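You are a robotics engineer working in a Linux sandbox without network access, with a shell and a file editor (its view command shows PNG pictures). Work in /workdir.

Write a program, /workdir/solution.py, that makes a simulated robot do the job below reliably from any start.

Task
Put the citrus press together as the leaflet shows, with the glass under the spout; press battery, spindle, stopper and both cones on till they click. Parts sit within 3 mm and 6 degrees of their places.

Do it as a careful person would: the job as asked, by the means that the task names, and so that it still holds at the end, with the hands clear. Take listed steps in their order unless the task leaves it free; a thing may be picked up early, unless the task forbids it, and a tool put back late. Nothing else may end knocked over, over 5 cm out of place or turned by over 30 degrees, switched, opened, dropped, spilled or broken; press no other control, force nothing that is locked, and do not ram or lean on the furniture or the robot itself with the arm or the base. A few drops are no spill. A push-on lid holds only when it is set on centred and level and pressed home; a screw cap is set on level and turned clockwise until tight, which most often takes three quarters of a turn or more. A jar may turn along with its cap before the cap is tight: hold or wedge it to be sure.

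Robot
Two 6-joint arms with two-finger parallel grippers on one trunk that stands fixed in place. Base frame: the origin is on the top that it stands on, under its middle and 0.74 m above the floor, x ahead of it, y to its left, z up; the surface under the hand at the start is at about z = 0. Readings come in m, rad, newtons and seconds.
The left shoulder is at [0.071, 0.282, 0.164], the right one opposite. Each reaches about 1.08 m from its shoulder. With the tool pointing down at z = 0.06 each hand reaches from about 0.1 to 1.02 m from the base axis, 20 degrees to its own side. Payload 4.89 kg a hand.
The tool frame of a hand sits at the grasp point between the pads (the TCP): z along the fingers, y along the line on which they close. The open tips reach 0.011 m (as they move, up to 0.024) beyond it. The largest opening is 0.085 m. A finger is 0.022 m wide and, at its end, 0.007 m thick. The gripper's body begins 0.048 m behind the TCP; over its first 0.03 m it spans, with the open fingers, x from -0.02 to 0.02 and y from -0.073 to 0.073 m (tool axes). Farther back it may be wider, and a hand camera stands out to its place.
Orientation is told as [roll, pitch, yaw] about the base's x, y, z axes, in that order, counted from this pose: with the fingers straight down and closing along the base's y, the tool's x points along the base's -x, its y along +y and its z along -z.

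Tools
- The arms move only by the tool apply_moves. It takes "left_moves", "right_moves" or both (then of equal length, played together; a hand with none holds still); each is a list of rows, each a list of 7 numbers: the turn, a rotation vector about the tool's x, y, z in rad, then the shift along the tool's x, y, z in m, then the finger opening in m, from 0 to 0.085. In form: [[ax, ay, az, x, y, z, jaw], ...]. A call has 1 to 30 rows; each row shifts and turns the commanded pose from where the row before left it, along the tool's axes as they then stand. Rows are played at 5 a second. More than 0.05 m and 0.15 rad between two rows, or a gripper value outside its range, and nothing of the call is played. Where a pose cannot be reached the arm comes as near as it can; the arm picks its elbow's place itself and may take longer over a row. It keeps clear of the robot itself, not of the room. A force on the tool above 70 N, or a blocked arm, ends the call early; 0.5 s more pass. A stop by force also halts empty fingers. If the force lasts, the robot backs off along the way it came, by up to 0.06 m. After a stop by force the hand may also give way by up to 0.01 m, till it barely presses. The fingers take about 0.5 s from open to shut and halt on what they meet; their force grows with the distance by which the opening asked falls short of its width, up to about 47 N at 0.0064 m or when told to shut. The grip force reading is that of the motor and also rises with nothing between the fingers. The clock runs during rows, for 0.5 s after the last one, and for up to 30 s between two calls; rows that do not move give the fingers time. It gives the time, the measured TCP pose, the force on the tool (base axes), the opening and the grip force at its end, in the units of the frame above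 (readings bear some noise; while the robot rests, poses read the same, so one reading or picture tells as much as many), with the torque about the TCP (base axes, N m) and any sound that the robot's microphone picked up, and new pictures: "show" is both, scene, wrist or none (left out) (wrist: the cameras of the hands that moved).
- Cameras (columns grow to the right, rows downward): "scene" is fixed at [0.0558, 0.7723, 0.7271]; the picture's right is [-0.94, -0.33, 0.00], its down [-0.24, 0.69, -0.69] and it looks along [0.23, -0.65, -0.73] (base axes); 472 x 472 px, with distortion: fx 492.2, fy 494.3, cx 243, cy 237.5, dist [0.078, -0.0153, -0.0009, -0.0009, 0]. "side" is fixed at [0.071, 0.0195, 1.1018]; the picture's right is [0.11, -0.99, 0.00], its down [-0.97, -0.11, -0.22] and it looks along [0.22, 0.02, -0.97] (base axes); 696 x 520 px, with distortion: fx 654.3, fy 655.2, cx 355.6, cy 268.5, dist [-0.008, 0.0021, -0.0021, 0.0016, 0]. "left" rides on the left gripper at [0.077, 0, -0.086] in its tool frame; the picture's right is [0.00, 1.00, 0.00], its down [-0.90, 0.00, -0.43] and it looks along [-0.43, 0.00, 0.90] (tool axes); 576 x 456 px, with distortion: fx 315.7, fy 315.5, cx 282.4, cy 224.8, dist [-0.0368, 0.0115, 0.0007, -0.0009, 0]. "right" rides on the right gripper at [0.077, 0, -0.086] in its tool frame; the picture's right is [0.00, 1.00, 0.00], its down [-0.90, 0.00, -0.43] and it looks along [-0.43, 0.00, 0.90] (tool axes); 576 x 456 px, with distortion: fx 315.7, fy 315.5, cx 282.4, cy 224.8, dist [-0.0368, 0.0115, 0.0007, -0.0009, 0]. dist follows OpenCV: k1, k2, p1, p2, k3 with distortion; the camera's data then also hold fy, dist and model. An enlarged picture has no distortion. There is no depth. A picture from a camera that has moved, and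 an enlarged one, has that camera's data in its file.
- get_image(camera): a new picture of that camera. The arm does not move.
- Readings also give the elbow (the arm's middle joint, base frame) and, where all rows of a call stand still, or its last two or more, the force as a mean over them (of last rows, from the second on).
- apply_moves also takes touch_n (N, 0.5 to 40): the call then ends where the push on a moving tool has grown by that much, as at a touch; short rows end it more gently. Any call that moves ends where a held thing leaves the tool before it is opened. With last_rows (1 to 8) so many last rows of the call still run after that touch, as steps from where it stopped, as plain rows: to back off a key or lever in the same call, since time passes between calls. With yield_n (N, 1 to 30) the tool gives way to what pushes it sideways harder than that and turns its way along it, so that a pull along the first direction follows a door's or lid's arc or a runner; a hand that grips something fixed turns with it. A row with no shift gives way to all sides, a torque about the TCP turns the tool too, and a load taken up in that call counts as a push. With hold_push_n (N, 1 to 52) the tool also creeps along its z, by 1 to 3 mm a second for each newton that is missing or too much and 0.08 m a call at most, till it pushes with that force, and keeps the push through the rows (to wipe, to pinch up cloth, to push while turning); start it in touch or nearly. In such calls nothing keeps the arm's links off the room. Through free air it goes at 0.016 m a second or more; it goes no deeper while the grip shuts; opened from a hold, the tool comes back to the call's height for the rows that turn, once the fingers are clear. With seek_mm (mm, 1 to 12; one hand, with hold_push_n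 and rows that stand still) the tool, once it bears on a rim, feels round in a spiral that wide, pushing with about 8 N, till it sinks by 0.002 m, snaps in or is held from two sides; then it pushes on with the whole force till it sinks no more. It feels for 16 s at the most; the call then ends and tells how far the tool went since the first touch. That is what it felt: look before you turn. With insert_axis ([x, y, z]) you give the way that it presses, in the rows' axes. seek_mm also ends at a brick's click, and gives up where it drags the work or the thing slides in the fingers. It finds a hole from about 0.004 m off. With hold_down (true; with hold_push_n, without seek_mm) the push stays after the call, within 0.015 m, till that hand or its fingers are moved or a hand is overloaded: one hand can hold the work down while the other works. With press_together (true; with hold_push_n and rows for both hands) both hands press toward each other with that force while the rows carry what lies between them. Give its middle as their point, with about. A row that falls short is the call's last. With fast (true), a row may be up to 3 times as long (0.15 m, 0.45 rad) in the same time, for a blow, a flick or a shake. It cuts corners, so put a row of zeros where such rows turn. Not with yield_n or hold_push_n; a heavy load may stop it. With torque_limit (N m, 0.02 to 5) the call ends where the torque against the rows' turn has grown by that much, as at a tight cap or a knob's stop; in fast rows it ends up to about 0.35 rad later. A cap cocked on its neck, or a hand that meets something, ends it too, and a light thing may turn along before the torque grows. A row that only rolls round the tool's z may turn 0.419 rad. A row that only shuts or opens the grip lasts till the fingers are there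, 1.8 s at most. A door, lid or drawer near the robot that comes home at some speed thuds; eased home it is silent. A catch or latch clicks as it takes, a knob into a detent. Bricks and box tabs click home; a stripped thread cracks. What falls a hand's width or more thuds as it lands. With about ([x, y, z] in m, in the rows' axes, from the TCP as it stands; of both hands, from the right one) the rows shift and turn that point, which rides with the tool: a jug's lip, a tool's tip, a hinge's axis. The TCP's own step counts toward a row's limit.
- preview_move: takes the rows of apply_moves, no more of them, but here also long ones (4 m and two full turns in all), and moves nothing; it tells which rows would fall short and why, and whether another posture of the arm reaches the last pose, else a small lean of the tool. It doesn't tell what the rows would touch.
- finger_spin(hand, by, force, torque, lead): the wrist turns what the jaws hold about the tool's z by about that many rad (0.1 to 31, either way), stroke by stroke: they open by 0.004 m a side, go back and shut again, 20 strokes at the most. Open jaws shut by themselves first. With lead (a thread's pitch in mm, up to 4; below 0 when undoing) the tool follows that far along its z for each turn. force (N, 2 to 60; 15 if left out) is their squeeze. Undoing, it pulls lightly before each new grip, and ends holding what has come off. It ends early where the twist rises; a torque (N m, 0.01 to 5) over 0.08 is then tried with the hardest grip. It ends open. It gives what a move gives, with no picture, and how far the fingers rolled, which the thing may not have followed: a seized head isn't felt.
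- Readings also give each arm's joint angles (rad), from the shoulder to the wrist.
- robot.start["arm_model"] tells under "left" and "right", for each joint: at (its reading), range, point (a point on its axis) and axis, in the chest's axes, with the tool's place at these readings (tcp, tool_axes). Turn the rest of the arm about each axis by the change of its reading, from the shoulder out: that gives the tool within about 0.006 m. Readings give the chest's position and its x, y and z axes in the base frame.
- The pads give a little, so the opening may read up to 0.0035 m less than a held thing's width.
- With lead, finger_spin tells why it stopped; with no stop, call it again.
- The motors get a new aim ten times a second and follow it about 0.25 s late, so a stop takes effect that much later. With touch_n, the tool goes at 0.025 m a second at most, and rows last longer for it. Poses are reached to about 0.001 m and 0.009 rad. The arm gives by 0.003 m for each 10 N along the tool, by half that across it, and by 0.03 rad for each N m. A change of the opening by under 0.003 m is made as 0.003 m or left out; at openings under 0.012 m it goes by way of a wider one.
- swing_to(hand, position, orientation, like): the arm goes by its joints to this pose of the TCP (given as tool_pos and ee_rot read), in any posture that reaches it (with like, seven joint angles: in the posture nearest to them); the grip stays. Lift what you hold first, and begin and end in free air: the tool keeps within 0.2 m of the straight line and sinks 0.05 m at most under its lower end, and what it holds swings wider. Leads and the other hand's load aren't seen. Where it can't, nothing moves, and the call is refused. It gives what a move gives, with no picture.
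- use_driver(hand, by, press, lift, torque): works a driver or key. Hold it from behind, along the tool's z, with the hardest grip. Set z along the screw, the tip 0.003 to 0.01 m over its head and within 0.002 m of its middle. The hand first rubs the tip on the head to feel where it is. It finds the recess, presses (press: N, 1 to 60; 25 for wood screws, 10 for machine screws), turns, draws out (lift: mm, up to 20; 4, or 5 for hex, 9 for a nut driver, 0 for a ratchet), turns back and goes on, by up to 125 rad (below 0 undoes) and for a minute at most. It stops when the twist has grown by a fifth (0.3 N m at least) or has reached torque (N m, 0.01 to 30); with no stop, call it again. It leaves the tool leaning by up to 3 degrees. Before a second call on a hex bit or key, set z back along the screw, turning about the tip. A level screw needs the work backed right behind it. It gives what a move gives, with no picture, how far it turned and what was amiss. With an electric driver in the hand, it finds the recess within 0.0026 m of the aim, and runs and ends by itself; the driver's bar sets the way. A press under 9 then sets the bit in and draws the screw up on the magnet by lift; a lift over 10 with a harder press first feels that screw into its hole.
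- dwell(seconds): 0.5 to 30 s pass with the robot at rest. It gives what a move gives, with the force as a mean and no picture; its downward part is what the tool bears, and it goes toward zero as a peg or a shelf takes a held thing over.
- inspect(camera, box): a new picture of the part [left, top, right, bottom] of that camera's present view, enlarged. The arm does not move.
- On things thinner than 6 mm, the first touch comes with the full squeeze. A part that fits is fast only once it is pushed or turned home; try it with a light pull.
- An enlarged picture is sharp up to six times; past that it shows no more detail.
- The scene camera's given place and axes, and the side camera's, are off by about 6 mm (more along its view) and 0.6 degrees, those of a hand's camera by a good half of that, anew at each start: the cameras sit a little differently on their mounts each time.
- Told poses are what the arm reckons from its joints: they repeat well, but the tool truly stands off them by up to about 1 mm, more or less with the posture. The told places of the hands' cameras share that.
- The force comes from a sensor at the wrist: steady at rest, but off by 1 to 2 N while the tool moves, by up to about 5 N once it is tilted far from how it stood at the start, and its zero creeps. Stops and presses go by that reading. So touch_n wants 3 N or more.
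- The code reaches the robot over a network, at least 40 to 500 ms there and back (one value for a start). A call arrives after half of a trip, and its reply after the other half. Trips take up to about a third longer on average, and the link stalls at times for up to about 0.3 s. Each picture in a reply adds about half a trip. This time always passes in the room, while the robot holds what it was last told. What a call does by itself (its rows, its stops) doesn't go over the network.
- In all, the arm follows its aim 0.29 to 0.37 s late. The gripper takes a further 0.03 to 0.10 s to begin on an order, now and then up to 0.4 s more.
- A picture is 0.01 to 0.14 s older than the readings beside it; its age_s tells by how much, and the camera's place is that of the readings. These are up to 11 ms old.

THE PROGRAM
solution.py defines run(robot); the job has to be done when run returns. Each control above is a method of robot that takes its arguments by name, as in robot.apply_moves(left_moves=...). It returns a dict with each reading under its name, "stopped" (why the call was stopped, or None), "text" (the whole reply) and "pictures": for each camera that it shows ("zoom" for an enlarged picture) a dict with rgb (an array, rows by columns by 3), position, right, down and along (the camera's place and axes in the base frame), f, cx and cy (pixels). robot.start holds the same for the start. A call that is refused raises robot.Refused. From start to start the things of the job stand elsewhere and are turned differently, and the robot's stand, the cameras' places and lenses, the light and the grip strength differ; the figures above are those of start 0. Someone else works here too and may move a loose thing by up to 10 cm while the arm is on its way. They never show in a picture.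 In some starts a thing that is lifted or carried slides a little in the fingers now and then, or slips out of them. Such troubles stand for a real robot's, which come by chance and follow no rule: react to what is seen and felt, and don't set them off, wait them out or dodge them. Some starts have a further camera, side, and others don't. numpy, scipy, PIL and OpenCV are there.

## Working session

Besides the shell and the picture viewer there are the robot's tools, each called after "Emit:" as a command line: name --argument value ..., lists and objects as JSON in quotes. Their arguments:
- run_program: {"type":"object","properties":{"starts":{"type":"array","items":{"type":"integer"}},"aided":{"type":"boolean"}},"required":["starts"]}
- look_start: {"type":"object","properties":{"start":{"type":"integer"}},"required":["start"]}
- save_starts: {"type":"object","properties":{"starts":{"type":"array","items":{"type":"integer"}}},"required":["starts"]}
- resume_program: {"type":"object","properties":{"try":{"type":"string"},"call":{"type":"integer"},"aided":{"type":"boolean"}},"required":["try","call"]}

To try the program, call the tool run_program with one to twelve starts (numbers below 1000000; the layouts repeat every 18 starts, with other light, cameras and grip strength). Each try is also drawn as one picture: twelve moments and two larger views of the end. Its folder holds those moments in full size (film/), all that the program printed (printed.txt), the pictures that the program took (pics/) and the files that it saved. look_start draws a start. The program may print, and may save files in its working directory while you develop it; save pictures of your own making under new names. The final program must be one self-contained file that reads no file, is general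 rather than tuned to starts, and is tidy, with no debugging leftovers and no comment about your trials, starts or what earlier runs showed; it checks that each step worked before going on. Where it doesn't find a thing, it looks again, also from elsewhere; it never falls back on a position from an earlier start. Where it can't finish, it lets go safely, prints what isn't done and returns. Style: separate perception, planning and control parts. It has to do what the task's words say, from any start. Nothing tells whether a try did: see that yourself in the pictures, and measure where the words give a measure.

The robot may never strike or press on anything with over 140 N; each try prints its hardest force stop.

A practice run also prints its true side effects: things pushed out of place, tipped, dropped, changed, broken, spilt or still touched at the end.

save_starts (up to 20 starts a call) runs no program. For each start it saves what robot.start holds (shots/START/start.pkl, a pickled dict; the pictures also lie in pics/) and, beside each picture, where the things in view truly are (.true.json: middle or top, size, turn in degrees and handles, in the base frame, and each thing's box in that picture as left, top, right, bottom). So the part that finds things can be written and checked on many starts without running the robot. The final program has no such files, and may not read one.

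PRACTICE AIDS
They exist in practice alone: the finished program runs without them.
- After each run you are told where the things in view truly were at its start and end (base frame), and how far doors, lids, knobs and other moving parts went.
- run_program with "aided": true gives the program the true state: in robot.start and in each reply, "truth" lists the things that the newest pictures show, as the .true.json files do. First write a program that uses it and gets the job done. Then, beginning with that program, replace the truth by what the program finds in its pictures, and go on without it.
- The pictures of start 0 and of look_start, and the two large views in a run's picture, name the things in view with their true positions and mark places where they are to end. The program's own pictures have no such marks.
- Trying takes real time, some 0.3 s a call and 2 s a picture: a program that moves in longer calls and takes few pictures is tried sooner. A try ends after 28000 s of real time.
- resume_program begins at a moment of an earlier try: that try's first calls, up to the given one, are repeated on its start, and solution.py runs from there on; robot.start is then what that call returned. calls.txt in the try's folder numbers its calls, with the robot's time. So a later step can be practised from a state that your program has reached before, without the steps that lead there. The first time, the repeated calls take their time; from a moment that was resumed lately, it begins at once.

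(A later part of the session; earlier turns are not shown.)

```bash
cd /workdir && cat dev/s1_geometry.py dev/s2_parts.py
```

```text
import math
from dataclasses import dataclass
from functools import cache, cached_property
from itertools import product

import cv2
import numpy as np
from scipy.optimize import least_squares
from scipy.spatial.transform import Rotation

# ======================================================================================
# Geometry: poses and solids
# ======================================================================================

MM = 0.001
X, Y, Z = np.eye(3)
DOWN = np.diag([-1.0, 1.0, -1.0])       # tool axes with the fingers straight down
HANDS = ("left", "right")


def rot(vector):
    return cv2.Rodrigues(np.asarray(vector, float))[0]


def rotvec(matrix):
    return Rotation.from_matrix(matrix).as_rotvec()


def unit(v):
    v = np.asarray(v, float)
    return v / np.maximum(np.linalg.norm(v, axis=-1, keepdims=True), 1e-12)


def wrap(angle):
    return (angle + np.pi) % (2 * np.pi) - np.pi


def frame(position=(0, 0, 0), axes=np.eye(3)):
    pose = np.eye(4)
    pose[:3, :3], pose[:3, 3] = axes, position
    return pose


def inv(pose):
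    return frame(-pose[:3, :3].T @ pose[:3, 3], pose[:3, :3].T)


def apply(pose, points):
    return np.asarray(points, float) @ pose[:3, :3].T + pose[:3, 3]


def shifted(pose, offset):
    return frame(pose[:3, 3] + offset, pose[:3, :3])


def turned(pose, vector, about):
    """The pose after a turn by a rotation vector about a point, both in the outer frame."""
    turn = rot(vector)
    return frame(about + turn @ (pose[:3, 3] - about), turn @ pose[:3, :3])


def angle_between(a, b):
    return math.atan2(np.linalg.norm(np.cross(a, b)), np.dot(a, b))


def turn_between(a, b):
    """The shortest rotation vector that takes direction a to direction b."""
    axis = np.cross(a, b)
    if np.linalg.norm(axis) < 1e-9:
        axis = np.cross(a, X if abs(a[0]) < 0.9 else Y)
    return unit(axis) * angle_between(a, b)


def heading(vector):
    return math.atan2(vector[1], vector[0])


def gap(a, b):
    """Distance and angle between two poses."""
    return np.linalg.norm(a[:3, 3] - b[:3, 3]), np.linalg.norm(rotvec(a[:3, :3].T @ b[:3, :3]))


def between(a, b, share):
    turn = rot(share * rotvec(b[:3, :3] @ a[:3, :3].T))
    return frame(a[:3, 3] + share * (b[:3, 3] - a[:3, 3]), turn @ a[:3, :3])


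def along_line(a, b, spacing):
    count = max(1, int(np.linalg.norm(b - a) / spacing))
    return a + np.outer((np.arange(count) + 0.5) / count, b - a)


def polygon_distance(points, corners):
    """Signed distance of 2D points from a closed polygon, below zero inside."""
    sides = np.roll(corners, -1, 0) - corners
    rel = points[:, None] - corners
    share = np.clip((rel * sides).sum(2) / np.maximum((sides ** 2).sum(1), 1e-12), 0, 1)
    distance = np.sqrt(((rel - share[..., None] * sides) ** 2).sum(2).min(1))
    straddles = (rel[..., 1] < 0) != (rel[..., 1] < sides[:, 1])
    beside = (rel[..., 0] * sides[:, 1] - rel[..., 1] * sides[:, 0]) * sides[:, 1] < 0
    return np.where((straddles & beside).sum(1) % 2 == 1, -distance, distance)


class Lathe:
    """A solid of revolution about z.

    profile: its (radius, height) corners in mm, counter-clockwise. creases: the corners that
    show as a line even where they aren't on the silhouette. notch: half the angle of a gap at +x.
    """

    def __init__(self, profile, creases=(), centre=(0, 0), notch=0.0):
        self.profile = np.array(profile, float) * MM
        self.creases, self.notch = creases, notch
        self.centre = np.array([*centre, 0.0]) * MM
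        self.sides = np.roll(self.profile, -1, 0) - self.profile
        self.normals = unit(self.sides[:, ::-1] * [1, -1])

    def outline(self, eye, spacing):
        """Points on the edges seen from eye: places, tangents and outward normals."""
        eye = eye - self.centre
        reach, bearing = math.hypot(eye[0], eye[1]), heading(eye)
        pieces = []
        for k, (r, z) in enumerate(self.profile):
            if r <= 0:
                continue
            count = max(8, int(2 * np.pi * r / spacing))
            angles = (np.arange(count) + 0.5) * 2 * np.pi / count
            before, after = self.normals[k - 1], self.normals[k]
            ray = np.stack([reach * np.cos(angles - bearing) - r, np.full(count, eye[2] - z)], 1)
            convex = before[0] * after[1] - before[1] * after[0] > 0
            silhouette = ((ray @ before > 0) != (ray @ after > 0)) & convex
            keep = silhouette | ((k in self.creases) & (ray @ before > 0) & (ray @ after > 0))
            out = np.stack([np.cos(angles), np.sin(angles), np.zeros(count)], 1)[keep]
            middle = unit(before + after)
            pieces.append((r * out + z * Z, out[:, [1, 0, 2]] * [-1, 1, 0], middle[0] * out + middle[1] * Z))
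        for (r, z), side, (nr, nz) in zip(self.profile, self.sides, self.normals):
            if nr < 1e-3 or np.linalg.norm(side) < spacing / 2:
                continue
            cosine = (nr * r - nz * (eye[2] - z)) / (nr * reach + 1e-12)
            for sign in (1, -1) if abs(cosine) < 1 else ():
                angle = bearing + sign * math.acos(cosine)
                out = np.array([math.cos(angle), math.sin(angle), 0])
                start, step = r * out + z * Z, side[0] * out + side[1] * Z
                places = along_line(start, start + step, spacing)
                ones = np.ones((len(places), 1))
                pieces.append((places, ones * unit(step), ones * (nr * out + nz * Z)))
        places, tangents, normals = (np.concatenate(a) for a in zip(*pieces))
        keep = np.abs(np.arctan2(places[:, 1], places[:, 0])) >= self.notch
        return places[keep] + self.centre, tangents[keep], normals[keep]

    def hides(self, points, eye):
        start, ray = (points - self.centre)[:, None], (eye - points)[:, None]
        (r0, z0), (nr, nz) = self.profile.T, self.normals.T
        flat = np.abs(nr) < 1e-6
        p, q = nr * r0 - nz * (start[..., 2] - z0), -nz * ray[..., 2]
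        a = nr ** 2 * (ray[..., :2] ** 2).sum(2) - q * q
        b = nr ** 2 * (ray[..., :2] * start[..., :2]).sum(2) - p * q
        c = nr ** 2 * (start[..., :2] ** 2).sum(2) - p * p
        disc = np.where(flat, 0.0, b * b - a * c)
        root, hidden = np.sqrt(np.maximum(disc, 0)), np.zeros(len(points), bool)
        for sign in (1, -1):
            t = (sign * root - b) / np.where(np.abs(a) < 1e-14, 1e-14, a)
            hit = start + t[..., None] * ray
            dr, dz = np.hypot(hit[..., 0], hit[..., 1]) - r0, hit[..., 2] - z0
            share = (dr * self.sides[:, 0] + dz * self.sides[:, 1]) / (self.sides ** 2).sum(1)
            on_side = (disc >= 0) & (share >= 0) & (share <= 1) & (np.abs(dr * nr + dz * nz) < 1e-5)
            hidden |= (on_side & (t > 0) & (t < 1)).any(1)
        return hidden

    def distance(self, points):
        rel = points - self.centre
        return polygon_distance(np.stack([np.hypot(rel[:, 0], rel[:, 1]), rel[:, 2]], 1), self.profile)

    def corners(self):
        angles = np.linspace(0, 2 * np.pi, 24, endpoint=False)
        out = np.stack([np.cos(angles), np.sin(angles), 0 * angles], 1)
        return np.concatenate([r * out + z * Z for r, z in self.profile if r > 0]) + self.centre


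class Prism:
    """A convex upright prism: corners in mm, counter-clockwise, between two heights."""

    def __init__(self, corners, bottom, top, creases=True):
        self.plan, self.bottom, self.top = np.array(corners, float) * MM, bottom * MM, top * MM
        self.creases = creases
        sides = np.roll(self.plan, -1, 0) - self.plan
        walls = unit(np.c_[sides[:, 1], -sides[:, 0], np.zeros(len(sides))])
        self.normals = np.r_[walls, [Z, -Z]]
        self.offsets = np.r_[(walls[:, :2] * self.plan).sum(1), self.top, -self.bottom]

    def outline(self, eye, spacing):
        count, pieces = len(self.plan), []
        facing = self.normals @ eye > self.offsets
        for k in range(count):
            a, b = self.plan[k], self.plan[(k + 1) % count]
            for start, end, other in (((*a, self.top), (*b, self.top), count),
                                      ((*a, self.bottom), (*b, self.bottom), count + 1),
                                      ((*a, self.bottom), (*a, self.top), (k - 1) % count)):
                if facing[k] != facing[other] or (self.creases and facing[k]):
                    start, end = np.array(start), np.array(end)
                    places = along_line(start, end, spacing)
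                    ones = np.ones((len(places), 1))
                    pieces.append((places, ones * unit(end - start),
                                   ones * unit(self.normals[k] + self.normals[other])))
        return tuple(np.concatenate(a) for a in zip(*pieces))

    def hides(self, points, eye):
        rate = (eye - points) @ self.normals.T
        t = (self.offsets - points @ self.normals.T) / np.where(np.abs(rate) < 1e-12, 1e-12, rate)
        enter, leave = np.where(rate < 0, t, 0).max(1), np.where(rate >= 0, t, 1).min(1)
        return np.maximum(enter, 0) < np.minimum(leave, 1)

    def distance(self, points):
        beyond = points @ self.normals.T - self.offsets
        side, end = beyond[:, :-2].max(1), beyond[:, -2:].max(1)
        return np.hypot(np.maximum(side, 0), np.maximum(end, 0)) + np.minimum(np.maximum(side, end), 0)

    def corners(self):
        rim = np.concatenate([np.linspace(a, b, 3, endpoint=False)
                              for a, b in zip(self.plan, np.roll(self.plan, -1, 0))])
        return np.concatenate([np.c_[rim, np.full(len(rim), z)] for z in (self.bottom, self.top)])


def box(xs, ys, zs, creases=True):
    return Prism([(xs[0], ys[0]), (xs[1], ys[0]), (xs[1], ys[1]), (xs[0], ys[1])], *zs, creases)


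def cylinder(radius, bottom, top, **more):
    return Lathe([(0, bottom), (radius, bottom), (radius, top), (0, top)], **more)


class Shape:
    """A union of solids in a frame of its own. tints names the colours of its first solids."""

    def __init__(self, *solids, tints=(), clear=()):
        self.solids, self.tints = solids, tints
        self.opaque = [solid for k, solid in enumerate(solids) if k not in clear]
        self.points = np.concatenate([s.corners() for s in solids])
        self.low, self.high = self.points.min(0), self.points.max(0)
        self.middle = (self.low + self.high) / 2
        self.radius = np.linalg.norm(self.points - self.middle, axis=1).max()

    def outline(self, eye, spacing):
        """Points on the visible edges: places, tangents, outward normals and the solid of each."""
        pieces = [solid.outline(eye, spacing) for solid in self.solids]
        owners = np.repeat(np.arange(len(pieces)), [len(piece[0]) for piece in pieces])
        places, tangents, normals = (np.concatenate(a) for a in zip(*pieces))
        keep = ~self.hides(places + 0.2 * MM * normals, eye)
        return places[keep], tangents[keep], normals[keep], owners[keep]

    def hides(self, points, eye):
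        hidden = np.zeros(len(points), bool)
        for solid in self.opaque:
            hidden |= solid.hides(points, eye)
        return hidden

    def distance(self, points):
        return np.min([s.distance(points) for s in self.solids], 0)


# ======================================================================================
# The press and its parts (mm). Each part's frame has z up and its origin at the foot, as assembled.
# ======================================================================================

BOARD_TOP = 8 * MM

FOOT = [(-95.5, -22), (-93.5, -31), (-86, -39), (-30, -65), (30, -65), (122, -41.5), (133, -34),
        (137.5, -22)]
FOOT += [(x, -y) for x, y in reversed(FOOT)]

BASE = Shape(
    Prism(FOOT, 0.5, 11.5, creases=False),
    cylinder(60.9, 11.5, 99.7, creases=(1,)),
    Lathe([(57, 99.7), (60.9, 99.7), (60.9, 105.4), (57, 105.4)], creases=(2, 3), notch=0.2),
    Lathe([(5.3, 99.7), (12.9, 99.7), (12.9, 105.4), (6.2, 105.4), (5.3, 104.5)], creases=(1, 4)),
    box((60, 69.8), (-9, 9), (93, 99.7)),
    box((-89.7, -86.2), (-24, 24), (11.5, 43.5), creases=False),
    box((-64.8, -61.3), (-24, 24), (11.5, 43.5), creases=False),
    box((-89.7, -61.3), (20.7, 24), (11.5, 43.5), creases=False),
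    box((-89.7, -61.3), (-24, -20.7), (11.5, 43.5), creases=False),
    Lathe([(34.7, 11.5), (37, 11.5), (37, 14.7), (34.7, 14.7)], creases=(3,), centre=(100, 0)))

LEAFLET = Shape(Prism([(0, 0), (190, 0), (190, 262), (186, 265)], -210, 210), tints=("plain",))
LEAFLET_UPRIGHT = frame(axes=np.array([[1.0, 0, 0], [0, 0, -1], [0, 1, 0]]))
BOARD = Shape(box((-125, 125), (-145, 145), (0, 8), creases=False), tints=("plain",))
SOCKET = Shape(Lathe([(5.5, 0), (15, 0), (12.5, 13.5), (5.5, 13.5)], creases=(2, 3)))

ANY_PITCH = tuple(range(-180, 180, 10))
LEANING = tuple(range(-48, 49, 8))


@dataclass(frozen=True)
class Grip:
    """A place on a part that the pads can pinch (mm)."""
    width: float
    low: float                  # the pads bear on the part from this height ...
    high: float                 # ... to this one
    wall: float = 0.0           # radius of the wall that is pinched; 0 for a grip right across
    azimuths: tuple = ()        # closing directions in degrees; none where any will do
    pitches: tuple = LEANING    # angles of the fingers from the part's downward axis, in degrees
    squeeze: float = 7.0        # how far the opening asked falls short of the width
    cost: float = 0.0

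    @property
    def release(self):
        """The opening (m) that lets go of it."""
        return max(self.width + 8, 13) * MM


@dataclass(frozen=True)
class Part:
    name: str
    shape: Shape
    seat: tuple                 # place of its origin in the base's frame (mm)
    grips: tuple
    onto: str = "base"          # the part that takes it
    rests: tuple = (0,)         # tilts of its axis at which it lies still, in degrees
    upsets: tuple = (180,)      # further ones, after a fall
    stopovers: tuple = (0,)     # those in which it may be put down to change the grasp
    symmetry: int = 0           # how many turns about z look alike; 0 for a round part
    entry: float = 10.0         # how far above its seat it first meets the press (mm)
    clicks: bool = False
    turns_over: bool = False    # alike either way up

    @property
    def height(self):
        return self.shape.points[:, 2].max()


PARTS = (
    Part("battery", Shape(box((-10, 10), (-20, 20), (0, 52), creases=False),
                          box((-10, 10), (-20, 20), (52, 64), creases=False), tints=("blue", "dark")),
         (-75.5, 0, 12),
         (Grip(40, 42, 64, azimuths=(90, 270), pitches=ANY_PITCH),
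          Grip(40, 21, 43, azimuths=(90, 270), pitches=ANY_PITCH, cost=1),
          Grip(20, 42, 64, azimuths=(0, 180), pitches=ANY_PITCH, cost=1)),
         rests=(0, 90, 180), upsets=(78, 102), stopovers=(0, 90), symmetry=2, entry=32, clicks=True),
    Part("drip dish", Shape(Lathe([(0, 0), (32.2, 0), (32.9, 12.7), (30.1, 12.7), (30.1, 2.8), (0, 2.8)],
                                  creases=(2, 3, 4))),
         (100, 0, 12), (Grip(66, 3, 12.5),), entry=3),
    Part("glass", Shape(Lathe([(0, 0), (26, 0), (27.8, 71.6), (25, 71.6), (23, 6), (0, 6)], creases=(2, 3)),
                        cylinder(23, 5.9, 6), clear=(0, 1)),
         (100, 0, 15), (Grip(55, 48, 72, pitches=ANY_PITCH, squeeze=4),), "drip dish",
         upsets=(88.5, 180), entry=10),
    Part("spindle", Shape(Lathe([(0, 0), (3.8, 0), (4.9, 1.1), (4.9, 18), (8.9, 18), (8.9, 23), (5, 23),
                                 (5, 60.5), (3.5, 62), (0, 62)], creases=(1, 4, 5, 8))),
         (0, 0, 88), (Grip(10, 38, 60, pitches=ANY_PITCH), Grip(10, 26, 46, pitches=ANY_PITCH, cost=0.5),
                      Grip(10, 1, 16, pitches=ANY_PITCH, cost=2)),
         rests=(96,), upsets=(0, 78, 108), stopovers=(96,), entry=18, clicks=True),
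    Part("seal ring", Shape(Lathe([(14.5, 0), (18, 0), (19, 1), (19, 7.7), (17.9, 8.8), (14.5, 8.8)],
                                  creases=(5,)), tints=("red",)),
         (0, 0, 100), (Grip(38, 1, 8, squeeze=3),), entry=6, turns_over=True),
    Part("collector", Shape(
        Lathe([(20, 0), (55.8, 0), (55.8, 33.6), (52.9, 33.6), (52.9, 3), (22.9, 3), (22.9, 10.8),
               (14.1, 17.4), (10.9, 17.4), (10.9, 16), (20, 9)], creases=(2, 3, 6, 8)),
        box((55, 72), (-8, 8), (0.3, 9.6)),
        Lathe([(4.9, 0), (8.9, 0), (8.9, 13), (4.9, 13)], creases=(2, 3), centre=(80, 0))),
         (0, 0, 100), (Grip(3.5, 15, 34, wall=54.4),), symmetry=1, entry=6),
    Part("stopper", Shape(Lathe([(0, 0), (3.4, 0), (4.4, 1), (4.4, 11.2), (9.9, 11.2), (9.9, 22), (8.6, 23.4),
                                 (0, 23.4)]), tints=("red",)),
         (80, 0, 102), (Grip(20, 12, 22, pitches=ANY_PITCH),), "collector",
         rests=(0, 180), upsets=(64, 90), stopovers=(0, 90), entry=11, clicks=True),
    Part("sieve", Shape(Lathe([(12, 0), (48, 0), (51.5, 4), (52, 15), (57.7, 15), (57.7, 27), (54.9, 27),
                               (54.9, 17.5), (49, 17.5), (48, 2.5), (12, 2.5)], creases=(5, 6, 7, 8, 10))),
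         (0, 0, 119), (Grip(3.5, 19, 27, wall=56.3),), "collector", entry=15),
    Part("small cone", Shape(Lathe([(0, 0), (25.9, 0), (25.9, 2.3), (21, 2.3), (20.5, 12), (16.4, 22),
                                    (10.3, 30), (2, 37), (0, 37)], creases=(2,)), tints=("yellow",)),
         (0, 0, 124), (Grip(42, 4, 14),), entry=26, clicks=True),
    Part("large cone", Shape(Lathe([(0, 0), (28.8, 0), (28.6, 8), (26.7, 18), (21.5, 28), (14, 38), (2, 48),
                                    (0, 48)]), tints=("orange",)),
         (0, 0, 127), (Grip(57, 2.5, 12),), "small cone", entry=34, clicks=True),
    Part("dust cover", Shape(Lathe([(0, 0), (53.8, 0), (53.8, 21), (42, 35), (25, 46), (0, 47)], creases=(2,)),
                             Lathe([(0, 47), (8.9, 47), (10, 59.8), (7.8, 62), (0, 62)], creases=(2,)),
                             clear=(0,)),
         (0, 0, 136.5), (Grip(20, 49.5, 60),), "sieve", entry=10),
)
PART = {part.name: part for part in PARTS}


def seat_pose(part, base):
    return base @ frame(np.array(part.seat) * MM)


# ======================================================================================
# The robot's build
# ======================================================================================

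JAW_MAX = 0.085
CAMERA_MOUNT = frame((0.077, 0, -0.086), np.array([[0, -0.902, -0.431], [1, 0, 0], [0, -0.431, 0.902]])
                     / [1, math.hypot(0.902, 0.431), math.hypot(0.902, 0.431)])


def tip_reach(opening):
    """How far the fingertips stand beyond the TCP; they swing back as they open."""
    link = 0.06
    return 0.024 - link + math.sqrt(link ** 2 - (opening / 2 - 0.005) ** 2)


def finger_shape(opening):
    """The fingers as solids in the tool frame, for telling what they hide."""
    half, tip = opening / 2 / MM, tip_reach(opening) / MM
    solids = []
    for s in (1, -1):
        solids.append(box((-12, 12), sorted((s * (half - 0.3), s * (half + 9.5))), (tip - 40, tip + 1)))
        solids.append(box((-21, 21), sorted((s * (half + 1), s * (half + 33))), (tip - 75, tip - 33)))
    return Shape(*solids, box((-38, 38), (-40, 40), (-120, -62)))


@cache
def hand_spheres(opening):
    """The gripper and its camera as spheres in the tool frame: x, y, z, radius, margin to keep."""
    half, tip = opening / 2, tip_reach(opening)
    spheres = []
    for s in (1, -1):
        for x in (-0.0105, -0.005, 0, 0.005, 0.0105):
            for back in (0.0005, 0.006, 0.013, 0.022, 0.032):
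                spheres += [(x, s * (half + out), tip - back, 0.0005, 0.0008) for out in (0.0005, 0.0075)]
        for x in (-0.007, 0.007):
            spheres += [(x, s * (half + 0.009), tip - 0.034, 0.007, 0.002),
                        (x, s * (half + 0.017), tip - 0.043, 0.007, 0.002),
                        (x, s * (half + 0.025), tip - 0.052, 0.008, 0.002),
                        (x, s * (half / 2 + 0.043), -0.064, 0.012, 0.003), (x, s * 0.052, -0.083, 0.016, 0.003)]
        for x in (-0.012, 0, 0.012):
            spheres += [(x, s * (half + 0.007), tip - 0.046, 0.008, 0.002),
                        (x, s * (half / 2 + 0.01), -0.058, 0.008, 0.002)]
        spheres += [(x, s * 0.018, -0.083, 0.02, 0.003) for x in (-0.014, 0.014)]
    spheres += [(0, 0, -0.108, 0.04, 0.004), (0, 0, -0.135, 0.042, 0.005), (0.05, 0, -0.11, 0.015, 0.006),
                (0.081, 0, -0.095, 0.027, 0.008)]
    return np.array(spheres)


class Chain:
    """Kinematics of one arm, with the elbow up and the wrist as it stands at the start."""

    UPPER, FORE, OFFSET, WRIST, TOOL = 0.425, 0.392, 0.134, 0.1, 0.242

    def __init__(self, hand, start):
        model = start["arm_model"][hand]
        self.side = 1 if hand == "right" else -1
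        self.shoulder = np.array(start["chest position"]) + model["point"][0]
        self.low, self.high = np.delete(np.array(model["range"]), 2, 0).T + [[0.05], [-0.05]]
        self.low[2], self.low[4], self.high[4] = 0.3, 0.3, np.pi - 0.3      # off the singular postures

    def joints_at(self, qs):
        """Sideways axis, elbow, three wrist points and tool poses for rows of joint angles."""
        qs = np.atleast_2d(qs)
        azimuth = self.side * qs[:, :1]
        ahead = np.cos(azimuth) * X + np.sin(azimuth) * Y
        aside = self.side * (np.cos(azimuth) * Y - np.sin(azimuth) * X)

        def leaning(angle):
            return np.sin(angle)[:, None] * ahead + np.cos(angle)[:, None] * Z

        elbow = self.shoulder + self.UPPER * leaning(qs[:, 1])
        first = elbow + self.FORE * leaning(qs[:, 1] + qs[:, 2])
        second = first + self.OFFSET * aside
        lean = qs[:, 1] + qs[:, 2] - qs[:, 3] + np.pi / 2
        link = leaning(lean)
        third = second + self.WRIST * link
        tz = np.cos(qs[:, 4:5]) * aside + np.sin(qs[:, 4:5]) * leaning(lean + np.pi / 2)
        tx = -np.cos(qs[:, 5:]) * link - self.side * np.sin(qs[:, 5:]) * np.cross(tz, link)
        tools = np.tile(np.eye(4), (len(qs), 1, 1))
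        tools[:, :3] = np.stack([tx, np.cross(tz, tx), tz, third + self.TOOL * tz], 2)
        return aside, elbow, first, second, third, tools

    def forward(self, qs):
        return self.joints_at(qs)[-1]

    def inverse(self, poses):
        """Joint angles for tool poses; rows of NaN where there are none."""
        poses = np.reshape(poses, (-1, 4, 4))
        tx, tz = poses[:, :3, 0], poses[:, :3, 2]
        third = poses[:, :3, 3] - self.TOOL * tz - self.shoulder
        reach = np.hypot(third[:, 0], third[:, 1])
        azimuth = (np.arctan2(third[:, 1], third[:, 0])
                   - self.side * np.arcsin(np.minimum(self.OFFSET / reach, 1)))[:, None]
        ahead = np.cos(azimuth) * X + np.sin(azimuth) * Y
        aside = self.side * (np.cos(azimuth) * Y - np.sin(azimuth) * X)
        lean = np.arctan2((tz * ahead).sum(1), tz[:, 2]) - np.pi / 2
        link = np.sin(lean)[:, None] * ahead + np.cos(lean)[:, None] * Z
        second = third - self.WRIST * link
        out, up = (second * ahead).sum(1), second[:, 2]
        cosine = (out ** 2 + up ** 2 - self.UPPER ** 2 - self.FORE ** 2) / (2 * self.UPPER * self.FORE)
        bend = np.arccos(np.clip(cosine, -1, 1))
        lift = np.arctan2(out, up) - np.arctan2(self.FORE * np.sin(bend), self.UPPER + self.FORE * np.cos(bend))
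        qs = np.stack([self.side * azimuth[:, 0], lift, bend, wrap(lift + bend + np.pi / 2 - lean - 1.8) + 1.8,
                       np.arccos(np.clip((tz * aside).sum(1), -1, 1)),
                       self.side * np.arctan2(-(tx * np.cross(tz, link)).sum(1), -(tx * link).sum(1))], 1)
        qs[(reach < self.OFFSET + 0.03) | (qs < self.low).any(1) | (qs > self.high).any(1)] = np.nan
        return qs

    def link_spheres(self, qs):
        """Spheres round the links, from the pedestal out: centres, radii, and the link of each."""
        aside, elbow, first, second, third, tools = self.joints_at(qs)
        shoulder = self.shoulder + 0 * elbow
        link, tz = (third - second) / self.WRIST, tools[:, :3, 2]
        tubes = ((shoulder - 0.13 * Z, shoulder + 0.015 * Z, 0.072, 3, 0),
                 (shoulder + 0.08 * aside, shoulder + 0.16 * aside, 0.068, 2, 0),
                 (shoulder + 0.138 * aside, elbow + 0.138 * aside, 0.058, 9, 0),
                 (elbow, elbow + 0.16 * aside, 0.066, 4, 1),
                 (elbow + 0.007 * aside, first + 0.007 * aside, 0.047, 9, 1),
                 (first - 0.02 * aside, second, 0.047, 5, 2),
                 (second - 0.03 * link, third, 0.047, 4, 2),
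                 (third - 0.03 * tz, third + 0.08 * tz, 0.046, 4, 3))
        centres = np.concatenate([np.linspace(a, b, n, axis=1) for a, b, _, n, _ in tubes], 1)
        counts = [tube[3] for tube in tubes]
        return centres, np.repeat([t[2] for t in tubes], counts), np.repeat([t[4] for t in tubes], counts), tools
```

```bash
cd /workdir && cat dev/s3_perception.py
```

```text
# ======================================================================================
# Perception: pictures of the hand cameras, and shapes fitted to their edges
# ======================================================================================

def ramp(values, start, end):
    return np.clip((values - start) / (end - start), 0, 1)


# How much a pixel is of a colour, from its log brightness and its log red and log blue over green.
TINTS = {
    "red": lambda light, r, b: ramp(r + b, 0.15, 0.55),
    "yellow": lambda light, r, b: ramp(b, -0.5, -0.75) * ramp(r + 0.31 * b, 0.06, -0.06),
    "orange": lambda light, r, b: ramp(b, -0.5, -0.7) * ramp(r + 0.31 * b, -0.06, 0.06),
    "blue": lambda light, r, b: ramp(b - r, 0.36, 0.56),
    "dark": lambda light, r, b: ramp(light - np.median(light), 0.3, -0.3) * ramp(b - r, 0.56, 0.36),
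    "plain": lambda light, r, b: ramp(b - r, -0.34, -0.16),
}
VIVID = ("red", "yellow", "orange", "blue")


def sample(image, pixels):
    """The image's values at an array of pixel places."""
    flat = np.float32(pixels).reshape(-1, pixels.shape[-2], 2)
    values = cv2.remap(image, flat, None, cv2.INTER_LINEAR, borderMode=cv2.BORDER_REPLICATE)
    return values.reshape(*pixels.shape[:-1], *image.shape[2:])


def edge_energy(tensor, normals):
    """From a structure tensor: the squared contrast across an edge with this normal, and along it."""
    nx, ny = normals[..., 0], normals[..., 1]
    across = tensor[..., 0] * nx * nx + 2 * tensor[..., 1] * nx * ny + tensor[..., 2] * ny * ny
    return across, tensor[..., 0] + tensor[..., 2] - across


class Mount:
    """How a hand's camera truly sits, against its told place."""

    def __init__(self):
        self.correction = frame()

    def calibrate(self, views):
        """Find the correction that makes the rays to matching features meet."""
        finder, matcher = cv2.SIFT_create(2500, contrastThreshold=0.012), cv2.BFMatcher()
        features = []
        for view in views:
            points, codes = finder.detectAndCompute(cv2.cvtColor(view.rgb, cv2.COLOR_RGB2GRAY), view.open_area)
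            if len(points) > 10:
                pixels = np.array([point.pt for point in points]) - 0.25
                features.append((view, np.c_[(pixels - view.centre) / view.focal, np.ones(len(pixels))], codes))

        def meet(correction, a, b, rays_a, rays_b):
            a, b = a.told @ correction, b.told @ correction
            rays_a, rays_b = rays_a @ a[:3, :3].T, rays_b @ b[:3, :3].T
            sides = np.stack([rays_a, -rays_b, unit(np.cross(rays_a, rays_b))], 2)
            lengths = np.linalg.inv(sides) @ (b[:3, 3] - a[:3, 3])
            return lengths[:, 2] / MM, a[:3, 3] + rays_a * lengths[:, :1]

        pairs = []
        for k, (a, rays_a, codes_a) in enumerate(features):
            for b, rays_b, codes_b in features[:k]:
                found = [m for m, n in matcher.knnMatch(codes_a, codes_b, 2) if m.distance < 0.75 * n.distance]
                if len(found) >= 6 and gap(a.told, b.told)[0] > 0.03:
                    first, second = rays_a[[m.queryIdx for m in found]], rays_b[[m.trainIdx for m in found]]
                    misses, places = meet(frame(), a, b, first, second)
                    keep = np.flatnonzero((np.abs(misses) < 15) & (np.abs(places[:, 2] - 0.05) < 0.08))[:80]
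                    pairs.append((a, b, first[keep], second[keep]))
        if sum(len(pair[2]) for pair in pairs) < 30:
            return

        def correction(v):
            return frame(v[:3] * 2.5 * MM, rot(v[3:] * 0.006))

        def misfit(v):
            return np.concatenate([meet(correction(v), *pair)[0] for pair in pairs] + [0.2 * v])

        rough = least_squares(misfit, np.zeros(6), loss="soft_l1", f_scale=1.0)
        self.correction = correction(least_squares(misfit, rough.x, loss="cauchy", f_scale=0.4).x)


@dataclass
class Outline:
    """Where a shape's edges should lie in a picture."""
    places: np.ndarray
    pixels: np.ndarray
    normals: np.ndarray         # outward, in the picture
    outward: np.ndarray         # the same directions in space
    grain: np.ndarray           # the size of a pixel there
    owners: np.ndarray


class View:
    """An undistorted picture of a hand's camera."""

    BINS = 8

    def __init__(self, picture, mount, tool, opening):
        self.rgb, self.mount = np.ascontiguousarray(picture["rgb"]), mount
        self.focal, self.centre = picture["f"], np.array([picture["cx"], picture["cy"]])
        self.size = np.array(self.rgb.shape[1::-1])
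        axes = np.stack([picture["right"], picture["down"], picture["along"]], 1)
        self.told = frame(picture["position"], Rotation.from_matrix(axes).as_matrix())
        self.tool, self.opening = tool, opening
        self.tint_maps = {}

    @property
    def pose(self):
        return self.told @ self.mount.correction

    def project(self, points):
        local = apply(inv(self.pose), points)
        depth = np.maximum(local[..., 2:], 0.01)
        return local[..., :2] / depth * self.focal + self.centre, depth[..., 0]

    def index(self, pixels):
        """Where pixels lie in a flattened picture; those outside go to its border."""
        columns, rows = (np.clip(pixels[..., k] + 0.5, 0, self.size[k] - 1).astype(np.int32) for k in (0, 1))
        return rows * int(self.size[0]) + columns

    def shows(self, pixels):
        """Which pixels are in the picture and not on the fingers."""
        return self.open_area.ravel()[self.index(pixels)] > 0

    def covered_by(self, things):
        """The pixels that these shapes, taken solid by solid as convex, may cover."""
        mask = np.zeros(self.rgb.shape[:2], np.uint8)
        for shape, pose in things:
            for solid in shape.solids:
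                pixels = np.clip(self.project(apply(pose, solid.corners()))[0], -1e4, 1e4)
                cv2.fillConvexPoly(mask, cv2.convexHull(pixels.astype(np.int32)), 255)
        return mask

    @cached_property
    def open_area(self):
        return np.pad(255 - self.covered_by([(finger_shape(self.opening), self.tool)])[4:-4, 4:-4], 4)

    def unexplained(self, known):
        """The open part of the picture that none of the known things covers."""
        return (self.open_area > 0) & (cv2.dilate(self.covered_by(known), None, iterations=2) == 0)

    @cached_property
    def tensor(self):
        tone = cv2.GaussianBlur(np.log(np.float32(self.rgb) + 25), (0, 0), 0.7)
        light = tone.mean(2, keepdims=True)
        tone = np.concatenate([light, 1.2 * (tone - light)], 2)
        dx, dy = (cv2.Scharr(tone, -1, *order, scale=1 / 32) for order in ((1, 0), (0, 1)))
        tensor = np.stack([(dx * dx).sum(2), (dx * dy).sum(2), (dy * dy).sum(2)], 2)
        return tensor / (4 * np.median(tensor[..., 0] + tensor[..., 2]) + 2e-5)

    @cached_property
    def responses(self):
        """For each direction of the normal, how plainly an edge runs within a few pixels."""
        tensor, layers = cv2.GaussianBlur(self.tensor, (0, 0), 1.0), []
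        for angle in np.arange(self.BINS) * np.pi / self.BINS:
            across, along = edge_energy(tensor, np.float32([math.cos(angle), math.sin(angle)]))
            layer = np.maximum(across - 2 * along, 0) / (across + along + 1)
            layers.append(cv2.GaussianBlur(cv2.dilate(layer, np.ones((3, 3))), (0, 0), 1.0))
        return np.uint8(255 * np.array(layers))

    @cached_property
    def colours(self):
        tone = np.log(cv2.GaussianBlur(np.float32(self.rgb), (0, 0), 1.0) + 6)
        return tone.mean(2), tone[..., 0] - tone[..., 1], tone[..., 2] - tone[..., 1]

    def tint(self, name):
        if name not in self.tint_maps:
            self.tint_maps[name] = np.float32(TINTS[name](*self.colours))
        return self.tint_maps[name]

    def outline(self, shape, pose, spacing, hiders=()):
        eye = self.pose[:3, 3]
        places, tangents, normals, owners = shape.outline(apply(inv(pose), eye), spacing)
        places, tangents, normals = apply(pose, places), tangents @ pose[:3, :3].T, normals @ pose[:3, :3].T
        pixels, depth = self.project(places)
        keep = self.shows(pixels)
        for other, at in hiders:
            rays, centre = unit(eye - places), apply(at, other.middle) - places
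            near = np.flatnonzero(keep & (np.linalg.norm(np.cross(rays, centre), axis=1) < other.radius))
            if len(near):
                lifted = places[near] + 1.0 * MM * rays[near] + 0.3 * MM * normals[near]
                keep[near] = ~other.hides(apply(inv(at), lifted), apply(inv(at), eye))
        outward = unit(np.cross(tangents, places - eye))
        outward *= np.where((outward * normals).sum(1) < 0, -1, 1)[:, None]
        across = unit(self.project(places + 0.1 * MM * outward)[0] - pixels)
        return Outline(*(a[keep] for a in (places, pixels, across, outward, depth / self.focal, owners)))

    def colour_match(self, shape, outline, pixels, offset):
        """How well the colours on both sides of edges at pixels (..., outline points, 2) suit the shape."""
        match = np.ones(pixels.shape[:-1], np.float32)
        steps = outline.normals * np.maximum(offset / outline.grain, 2.5)[:, None]
        for owner, name in enumerate(shape.tints):
            own = outline.owners == owner
            if own.any():
                inner, outer = (sample(self.tint(name), pixels[..., own, :] + s * steps[own]) for s in (-1, 1))
                match[..., own] = 0.1 + 0.9 * np.maximum(inner - 0.6 * outer, 0)
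        return match

    def edges_near(self, shape, outline, reach, most=6):
        """The strongest edges across each outline point: their offsets outward, and their strengths."""
        steps = np.arange(-1 - math.ceil(reach / outline.grain.min() / 0.7), 0)
        steps = 0.7 * np.r_[steps, 0, -steps[::-1]]
        pixels = outline.pixels + steps[:, None, None] * outline.normals
        sideways = 1.5 * outline.normals[:, ::-1] * [1, -1]
        tensor = sum(sample(self.tensor, pixels + s * sideways) for s in (-1, 0, 1)) / 3
        across, along = edge_energy(tensor, outline.normals)
        before, here, after = np.sqrt(np.maximum([across[:-2], across[1:-1], across[2:]], 0))
        strength = (np.maximum(across - 2 * along, 0) / (across + along + 1))[1:-1]
        strength *= (here >= before) & (here > after) & self.shows(pixels[1:-1])
        strength *= self.colour_match(shape, outline, pixels[1:-1], 1.0 * MM)
        offsets = steps[1:-1, None] + 0.35 * (before - after) / np.minimum(before - 2 * here + after, -1e-6)
        best = np.argsort(-strength, axis=0)[:most]
        return (np.take_along_axis(offsets, best, 0) * outline.grain).T, np.take_along_axis(strength, best, 0).T


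@dataclass
class Fit:
    pose: np.ndarray
    score: float                # the share of the outline that lies on edges
    count: int = 0              # how many outline points were in view


def freedom(shift, turn, axes=np.eye(3)):
    """How far a pose may be off (one sigma) along and about these axes, as columns of twists."""
    twists = np.zeros((6, 6))
    twists[:3, :3], twists[3:, 3:] = axes * np.array(shift) * MM, axes * np.radians(turn)
    return twists[:, np.abs(twists).sum(0) > 0]


def fit(shape, start, views, twists, hiders=()):
    """The pose near start at which the shape's outline lies best on the edges of the views."""
    middle = apply(start, shape.middle)
    spacing = np.clip(shape.radius / 14, 1 * MM, 8 * MM)
    sway = (np.linalg.norm(twists[:3], axis=0) + shape.radius * np.linalg.norm(twists[3:], axis=0)).max()
    free = twists.shape[1]
    state = np.zeros(free + 2 * len(views))     # the pose, then a slight shift of each picture
    random = np.random.default_rng(0)
    score, count = 0.0, 0

    def posed():
        twist = twists @ state[:free]
        return shifted(turned(start, twist[3:], middle), twist[:3])

    for reach, scatter in ((min(2 * sway, 16 * MM), 0.9), (min(sway, 5 * MM), 0.25), (1.5 * MM, 0)):
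        pose, reach, blocks = posed(), max(reach, 1.5 * MM), []
        for k, view in enumerate(views):
            outline = view.outline(shape, pose, spacing, hiders)
            if len(outline.places) > 5:
                slopes = np.zeros((len(outline.places), len(state)))
                levers = np.cross(outline.places - apply(pose, shape.middle), outline.outward)
                slopes[:, :free] = np.c_[outline.outward, levers] @ twists
                here = slopes @ state
                slopes[:, free + 2 * k:free + 2 * k + 2] = outline.normals * 0.2 * MM * (len(views) > 1)
                offsets, strengths = view.edges_near(shape, outline, reach + 2 * outline.grain.max())
                blocks.append((slopes, offsets + here[:, None], strengths, outline.grain))
        if not blocks:
            return Fit(start, 0.0)
        slopes, offsets, strengths, grain = (np.float32(np.concatenate(a)) for a in zip(*blocks))
        states = np.tile(state, (24 if scatter else 1, 1))
        states[1:, :free] += scatter * random.normal(size=(len(states) - 1, free))
        for tolerance in np.geomspace(max(reach / 6, 0.5 * MM), 0.3 * MM, 8):
            sigma = np.hypot(tolerance, 0.7 * grain)
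            misses = offsets - np.float32(states @ slopes.T)[..., None]
            votes = strengths * np.exp(-0.5 * (misses / sigma[:, None]) ** 2)
            total = votes.sum(2)
            weights = 0.3 * total / (total + 0.15) / sigma ** 2
            pull = weights * (votes * misses).sum(2) / (total + 1e-9)
            normal = (slopes.T * weights[:, None]) @ slopes + np.eye(len(state))
            states += np.linalg.solve(normal, (pull @ slopes - states)[..., None])[..., 0]
        support = votes.max(2).sum(1)
        best = np.argmax(support - 0.5 * (states ** 2).sum(1))
        state, score, count = states[best], support[best] / len(slopes), len(slopes)
    return Fit(posed(), float(score), count)


def sweep(shape, poses, views, reach, step=3 * MM, masks=None):
    """Slide each pose over the table by up to reach. Returns the best of each, the best first.

    masks: for each view, the pixels that count.
    """
    ticks = np.arange(-reach, reach + step / 2, step)
    shifts = np.stack([*np.meshgrid(ticks, ticks), np.zeros((len(ticks),) * 2)], 2).reshape(-1, 3)
    spacing, found = np.clip(shape.radius / 7, 2 * MM, 20 * MM), []
    for pose in poses:
        total, count, most = np.zeros(len(shifts)), np.zeros(len(shifts)), 1
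        for view, mask in zip(views, masks or [view.open_area > 0 for view in views]):
            pixel, depth = view.project(apply(pose, shape.middle))
            if (np.abs(pixel - view.size / 2) > view.size / 2 + 0.5 * shape.radius / depth * view.focal).any():
                continue
            outline = view.outline(shape, pose, spacing)
            if len(outline.places) < 6:
                continue
            local = (np.float32(apply(inv(view.pose), outline.places)).T[:, None]
                     + np.float32(shifts @ view.pose[:3, :3]).T[..., None])
            pixels = np.moveaxis(local[:2] * (view.focal / local[2]) + np.float32(view.centre)[:, None, None], 0, 2)
            index = view.index(pixels)
            bins = np.round(np.arctan2(*outline.normals.T[::-1]) / np.pi * View.BINS).astype(int) % View.BINS
            counts = mask.ravel()[index]
            values = view.responses.ravel()[index + bins * mask.size] * counts
            if shape.tints:
                values = values * view.colour_match(shape, outline, pixels, 2.5 * MM)
            total, count, most = total + values.sum(1) / 255, count + counts.sum(1), max(most, len(bins))
        scores = total / (count + most + 10)
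        found.append(Fit(shifted(pose, shifts[scores.argmax()]), scores.max()))
    return sorted(found, key=lambda f: -f.score)


def distinct(fits, shape, apart, most):
    """The best fits that lie apart from each other."""
    kept = []
    for one in sorted(fits, key=lambda f: -f.score):
        middle = apply(one.pose, shape.middle)
        if len(kept) < most and all(np.linalg.norm(middle - apply(k.pose, shape.middle)) > apart for k in kept):
            kept.append(one)
    return kept


def grid(area, step):
    """Places on the table that cover area = (x from, x to, y from, y to)."""
    xs, ys = (np.arange(a + step / 2, b + step / 2, step) for a, b in (area[:2], area[2:]))
    return np.stack([*np.meshgrid(xs, ys, indexing="ij"), np.zeros((len(xs), len(ys)))], 2)


def peaks(views, layers, area, height, size, most):
    """The places at a height where the views agree that their layers are high over a patch of this size."""
    step = 3 * MM
    places = grid(area, step) + height * Z
    total, count = np.zeros(places.shape[:2]), np.zeros(places.shape[:2])
    for view, layer in zip(views, layers):
        pixels = view.project(places)[0]
        shown = view.shows(pixels)
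        total += np.sqrt(cv2.GaussianBlur(sample(layer, pixels) * shown, (0, 0), size / 3 / step)) * shown
        count += shown
    level = cv2.GaussianBlur(total / (count + 0.7), (0, 0), 1.5)
    tops = (level == cv2.dilate(level, np.ones((11, 11)))) & (level > max(0.4 * level.max(), 0.03))
    return list(places[tops][np.argsort(-level[tops])][:most])


def resting(shape, axes, place, floor):
    """The pose with these axes that is centred over place and has its lowest point on the floor."""
    origin = place - axes[:, 2] * shape.middle[2]
    return frame([*origin[:2], floor - (shape.points @ axes[2]).min()], axes)


def rest_axes(part, tilts, step):
    """The ways a part can lie on a level top with its axis at these tilts, every step degrees round."""
    found = []
    for tilt in tilts:
        upright = tilt in (0, 180)
        span = 360 if not upright else 360 // part.symmetry if part.symmetry else 1
        found += [Rotation.from_euler("yz", [tilt, yaw], degrees=True).as_matrix() for yaw in range(0, span, step)]
    return found


TABLE = (0.07, 0.58, -0.66, 0.62)       # where things may stand: x from, x to, y from, y to
LEVEL = freedom((3, 3, 2), (0, 0, 5))
ASKEW = freedom((3, 3, 3), (9, 9, 7))
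SURE = 0.27                             # the least score at which a fit is believed


def around(place, reach):
    return (max(place[0] - reach, TABLE[0]), min(place[0] + reach, TABLE[1]), place[1] - reach, place[1] + reach)


def scan(shape, views, area, floor, yaws=(0,), most=4, tile=0.088, masks=None):
    """The likeliest poses of an upright shape anywhere in the area."""
    poses = [resting(shape, rot(math.radians(yaw) * Z), place, floor)
             for place in grid(area, tile).reshape(-1, 3) for yaw in yaws]
    return distinct(sweep(shape, poses, views, tile / 2, 4 * MM, masks), shape, shape.radius / 2, most)


def best_fit(shape, starts, views, twists, hiders=()):
    fits = [fit(shape, start.pose, views, twists, hiders) for start in starts]
    return max(fits, key=lambda f: f.score, default=Fit(frame(), 0.0))


def find_base(views, area=TABLE):
    body = Shape(*BASE.solids[1:4])
    poses = [rough.pose @ frame(axes=rot(yaw * Z))
             for rough in scan(body, views, area, body.low[2], most=2) for yaw in np.radians(range(0, 360, 10))]
    return best_fit(BASE, sweep(BASE, poses, views, 3 * MM)[:3], views, LEVEL)


def find_boards(views, known):
    starts = scan(BOARD, views, (0.22, 0.44, -0.52, 0.5), 0, yaws=(-9, -3, 3, 9), tile=0.11)
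    fits = distinct([fit(BOARD, s.pose, views, LEVEL, known) for s in starts], BOARD, 0.25, 2)
    return [f.pose for f in fits if f.score > SURE]


def find_sockets(views, known, boards):
    masks = [view.unexplained(known) for view in views]
    starts = [start for board in boards
              for start in scan(SOCKET, views, around(board[:3, 3], 0.13), BOARD_TOP, masks=masks)]
    fits = distinct([fit(SOCKET, s.pose, views, LEVEL, known) for s in starts], SOCKET, 0.03, 2)
    return [f.pose for f in fits if f.score > SURE]


def find_leaflet(views, known):
    poses = [frame(place, rot(math.radians(yaw) * Z)) @ LEAFLET_UPRIGHT
             for place in grid((0.41, 0.62, -0.3, 0.3), 0.1).reshape(-1, 3) for yaw in (-8, -4, 0, 4, 8)]
    found = best_fit(LEAFLET, sweep(LEAFLET, poses, views, 0.05, 4 * MM)[:4], views, LEVEL, known)
    return found.pose if found.score > SURE else None


def settle(part, start, views, hiders=()):
    """Fit a loose part closely; it is taken to lie level unless a tilt fits clearly better."""
    askew = fit(part.shape, start, views, ASKEW, hiders)
    up = askew.pose[2, :3]
    options = [axes[2] for axes in rest_axes(part, part.rests + part.stopovers + (180,), 360)]
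    if part.symmetry == 2:
        options += [option * [-1, -1, 1] for option in options]
    elif not part.symmetry:
        options = [[*(unit(up[:2]) * math.hypot(*option[:2])), option[2]] for option in options]
    nearest = max(options, key=lambda option: up @ option)
    levelled = turned(askew.pose, turn_between(askew.pose[:3, :3] @ nearest, Z), apply(askew.pose, part.shape.middle))
    level = fit(part.shape, levelled, views, LEVEL, hiders)
    return askew if askew.score > 1.08 * level.score else level


def find_part(part, views, known, area=TABLE):
    """The best guess at a loose part in the area. known: the other things there, as shapes and poses."""
    shape, masks = part.shape, None
    if shape.tints:
        layers = [view.tint(shape.tints[0]) * (view.covered_by([k for k in known if k[0] is LEAFLET]) == 0)
                  for view in views]
    else:
        masks = [view.unexplained(known) for view in views]
        layers = [np.float32(view.responses.max(0) / 255) ** 3 * mask for view, mask in zip(views, masks)]
    places = peaks(views, layers, area, BOARD_TOP + min(part.height / 2, 10 * MM), 0.02, 3 if shape.tints else 8)
    if not shape.tints and part.rests[0] == 0:
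        places = [f.pose[:3, 3] for f in scan(shape, views, area, 6 * MM, masks=masks)] + places

    def plausible(pose):
        middles = [view.index(view.project(apply(pose, shape.middle))[0]) for view in views]
        in_the_open = masks is None or any(mask.flat[middle] for mask, middle in zip(masks, middles))
        return in_the_open and -5 * MM < apply(pose, shape.points)[:, 2].min() < 14 * MM

    best = Fit(frame(), 0.0)
    for tilts, step, tried in ((part.rests, 15, places[:4 if part.rests[0] == 0 else None]),
                               (part.upsets + (15, 22), 30, places)):
        starts = []
        for place in tried:
            for tilt in tilts:
                poses = [resting(shape, axes, place, 6 * MM) for axes in rest_axes(part, [tilt], step)]
                starts += sweep(shape, poses, views, 15 * MM if step == 15 else 33 * MM, masks=masks)[:2]
        starts = sorted((f for f in starts if plausible(f.pose)), key=lambda f: -f.score)
        for start in starts[:5]:
            if start.score > 0.6 * starts[0].score:
                found = settle(part, start.pose, views, known)
                if found.score > best.score and plausible(found.pose):
                    best = found
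        if best.score > 1.25 * SURE:
            break
    return best
```

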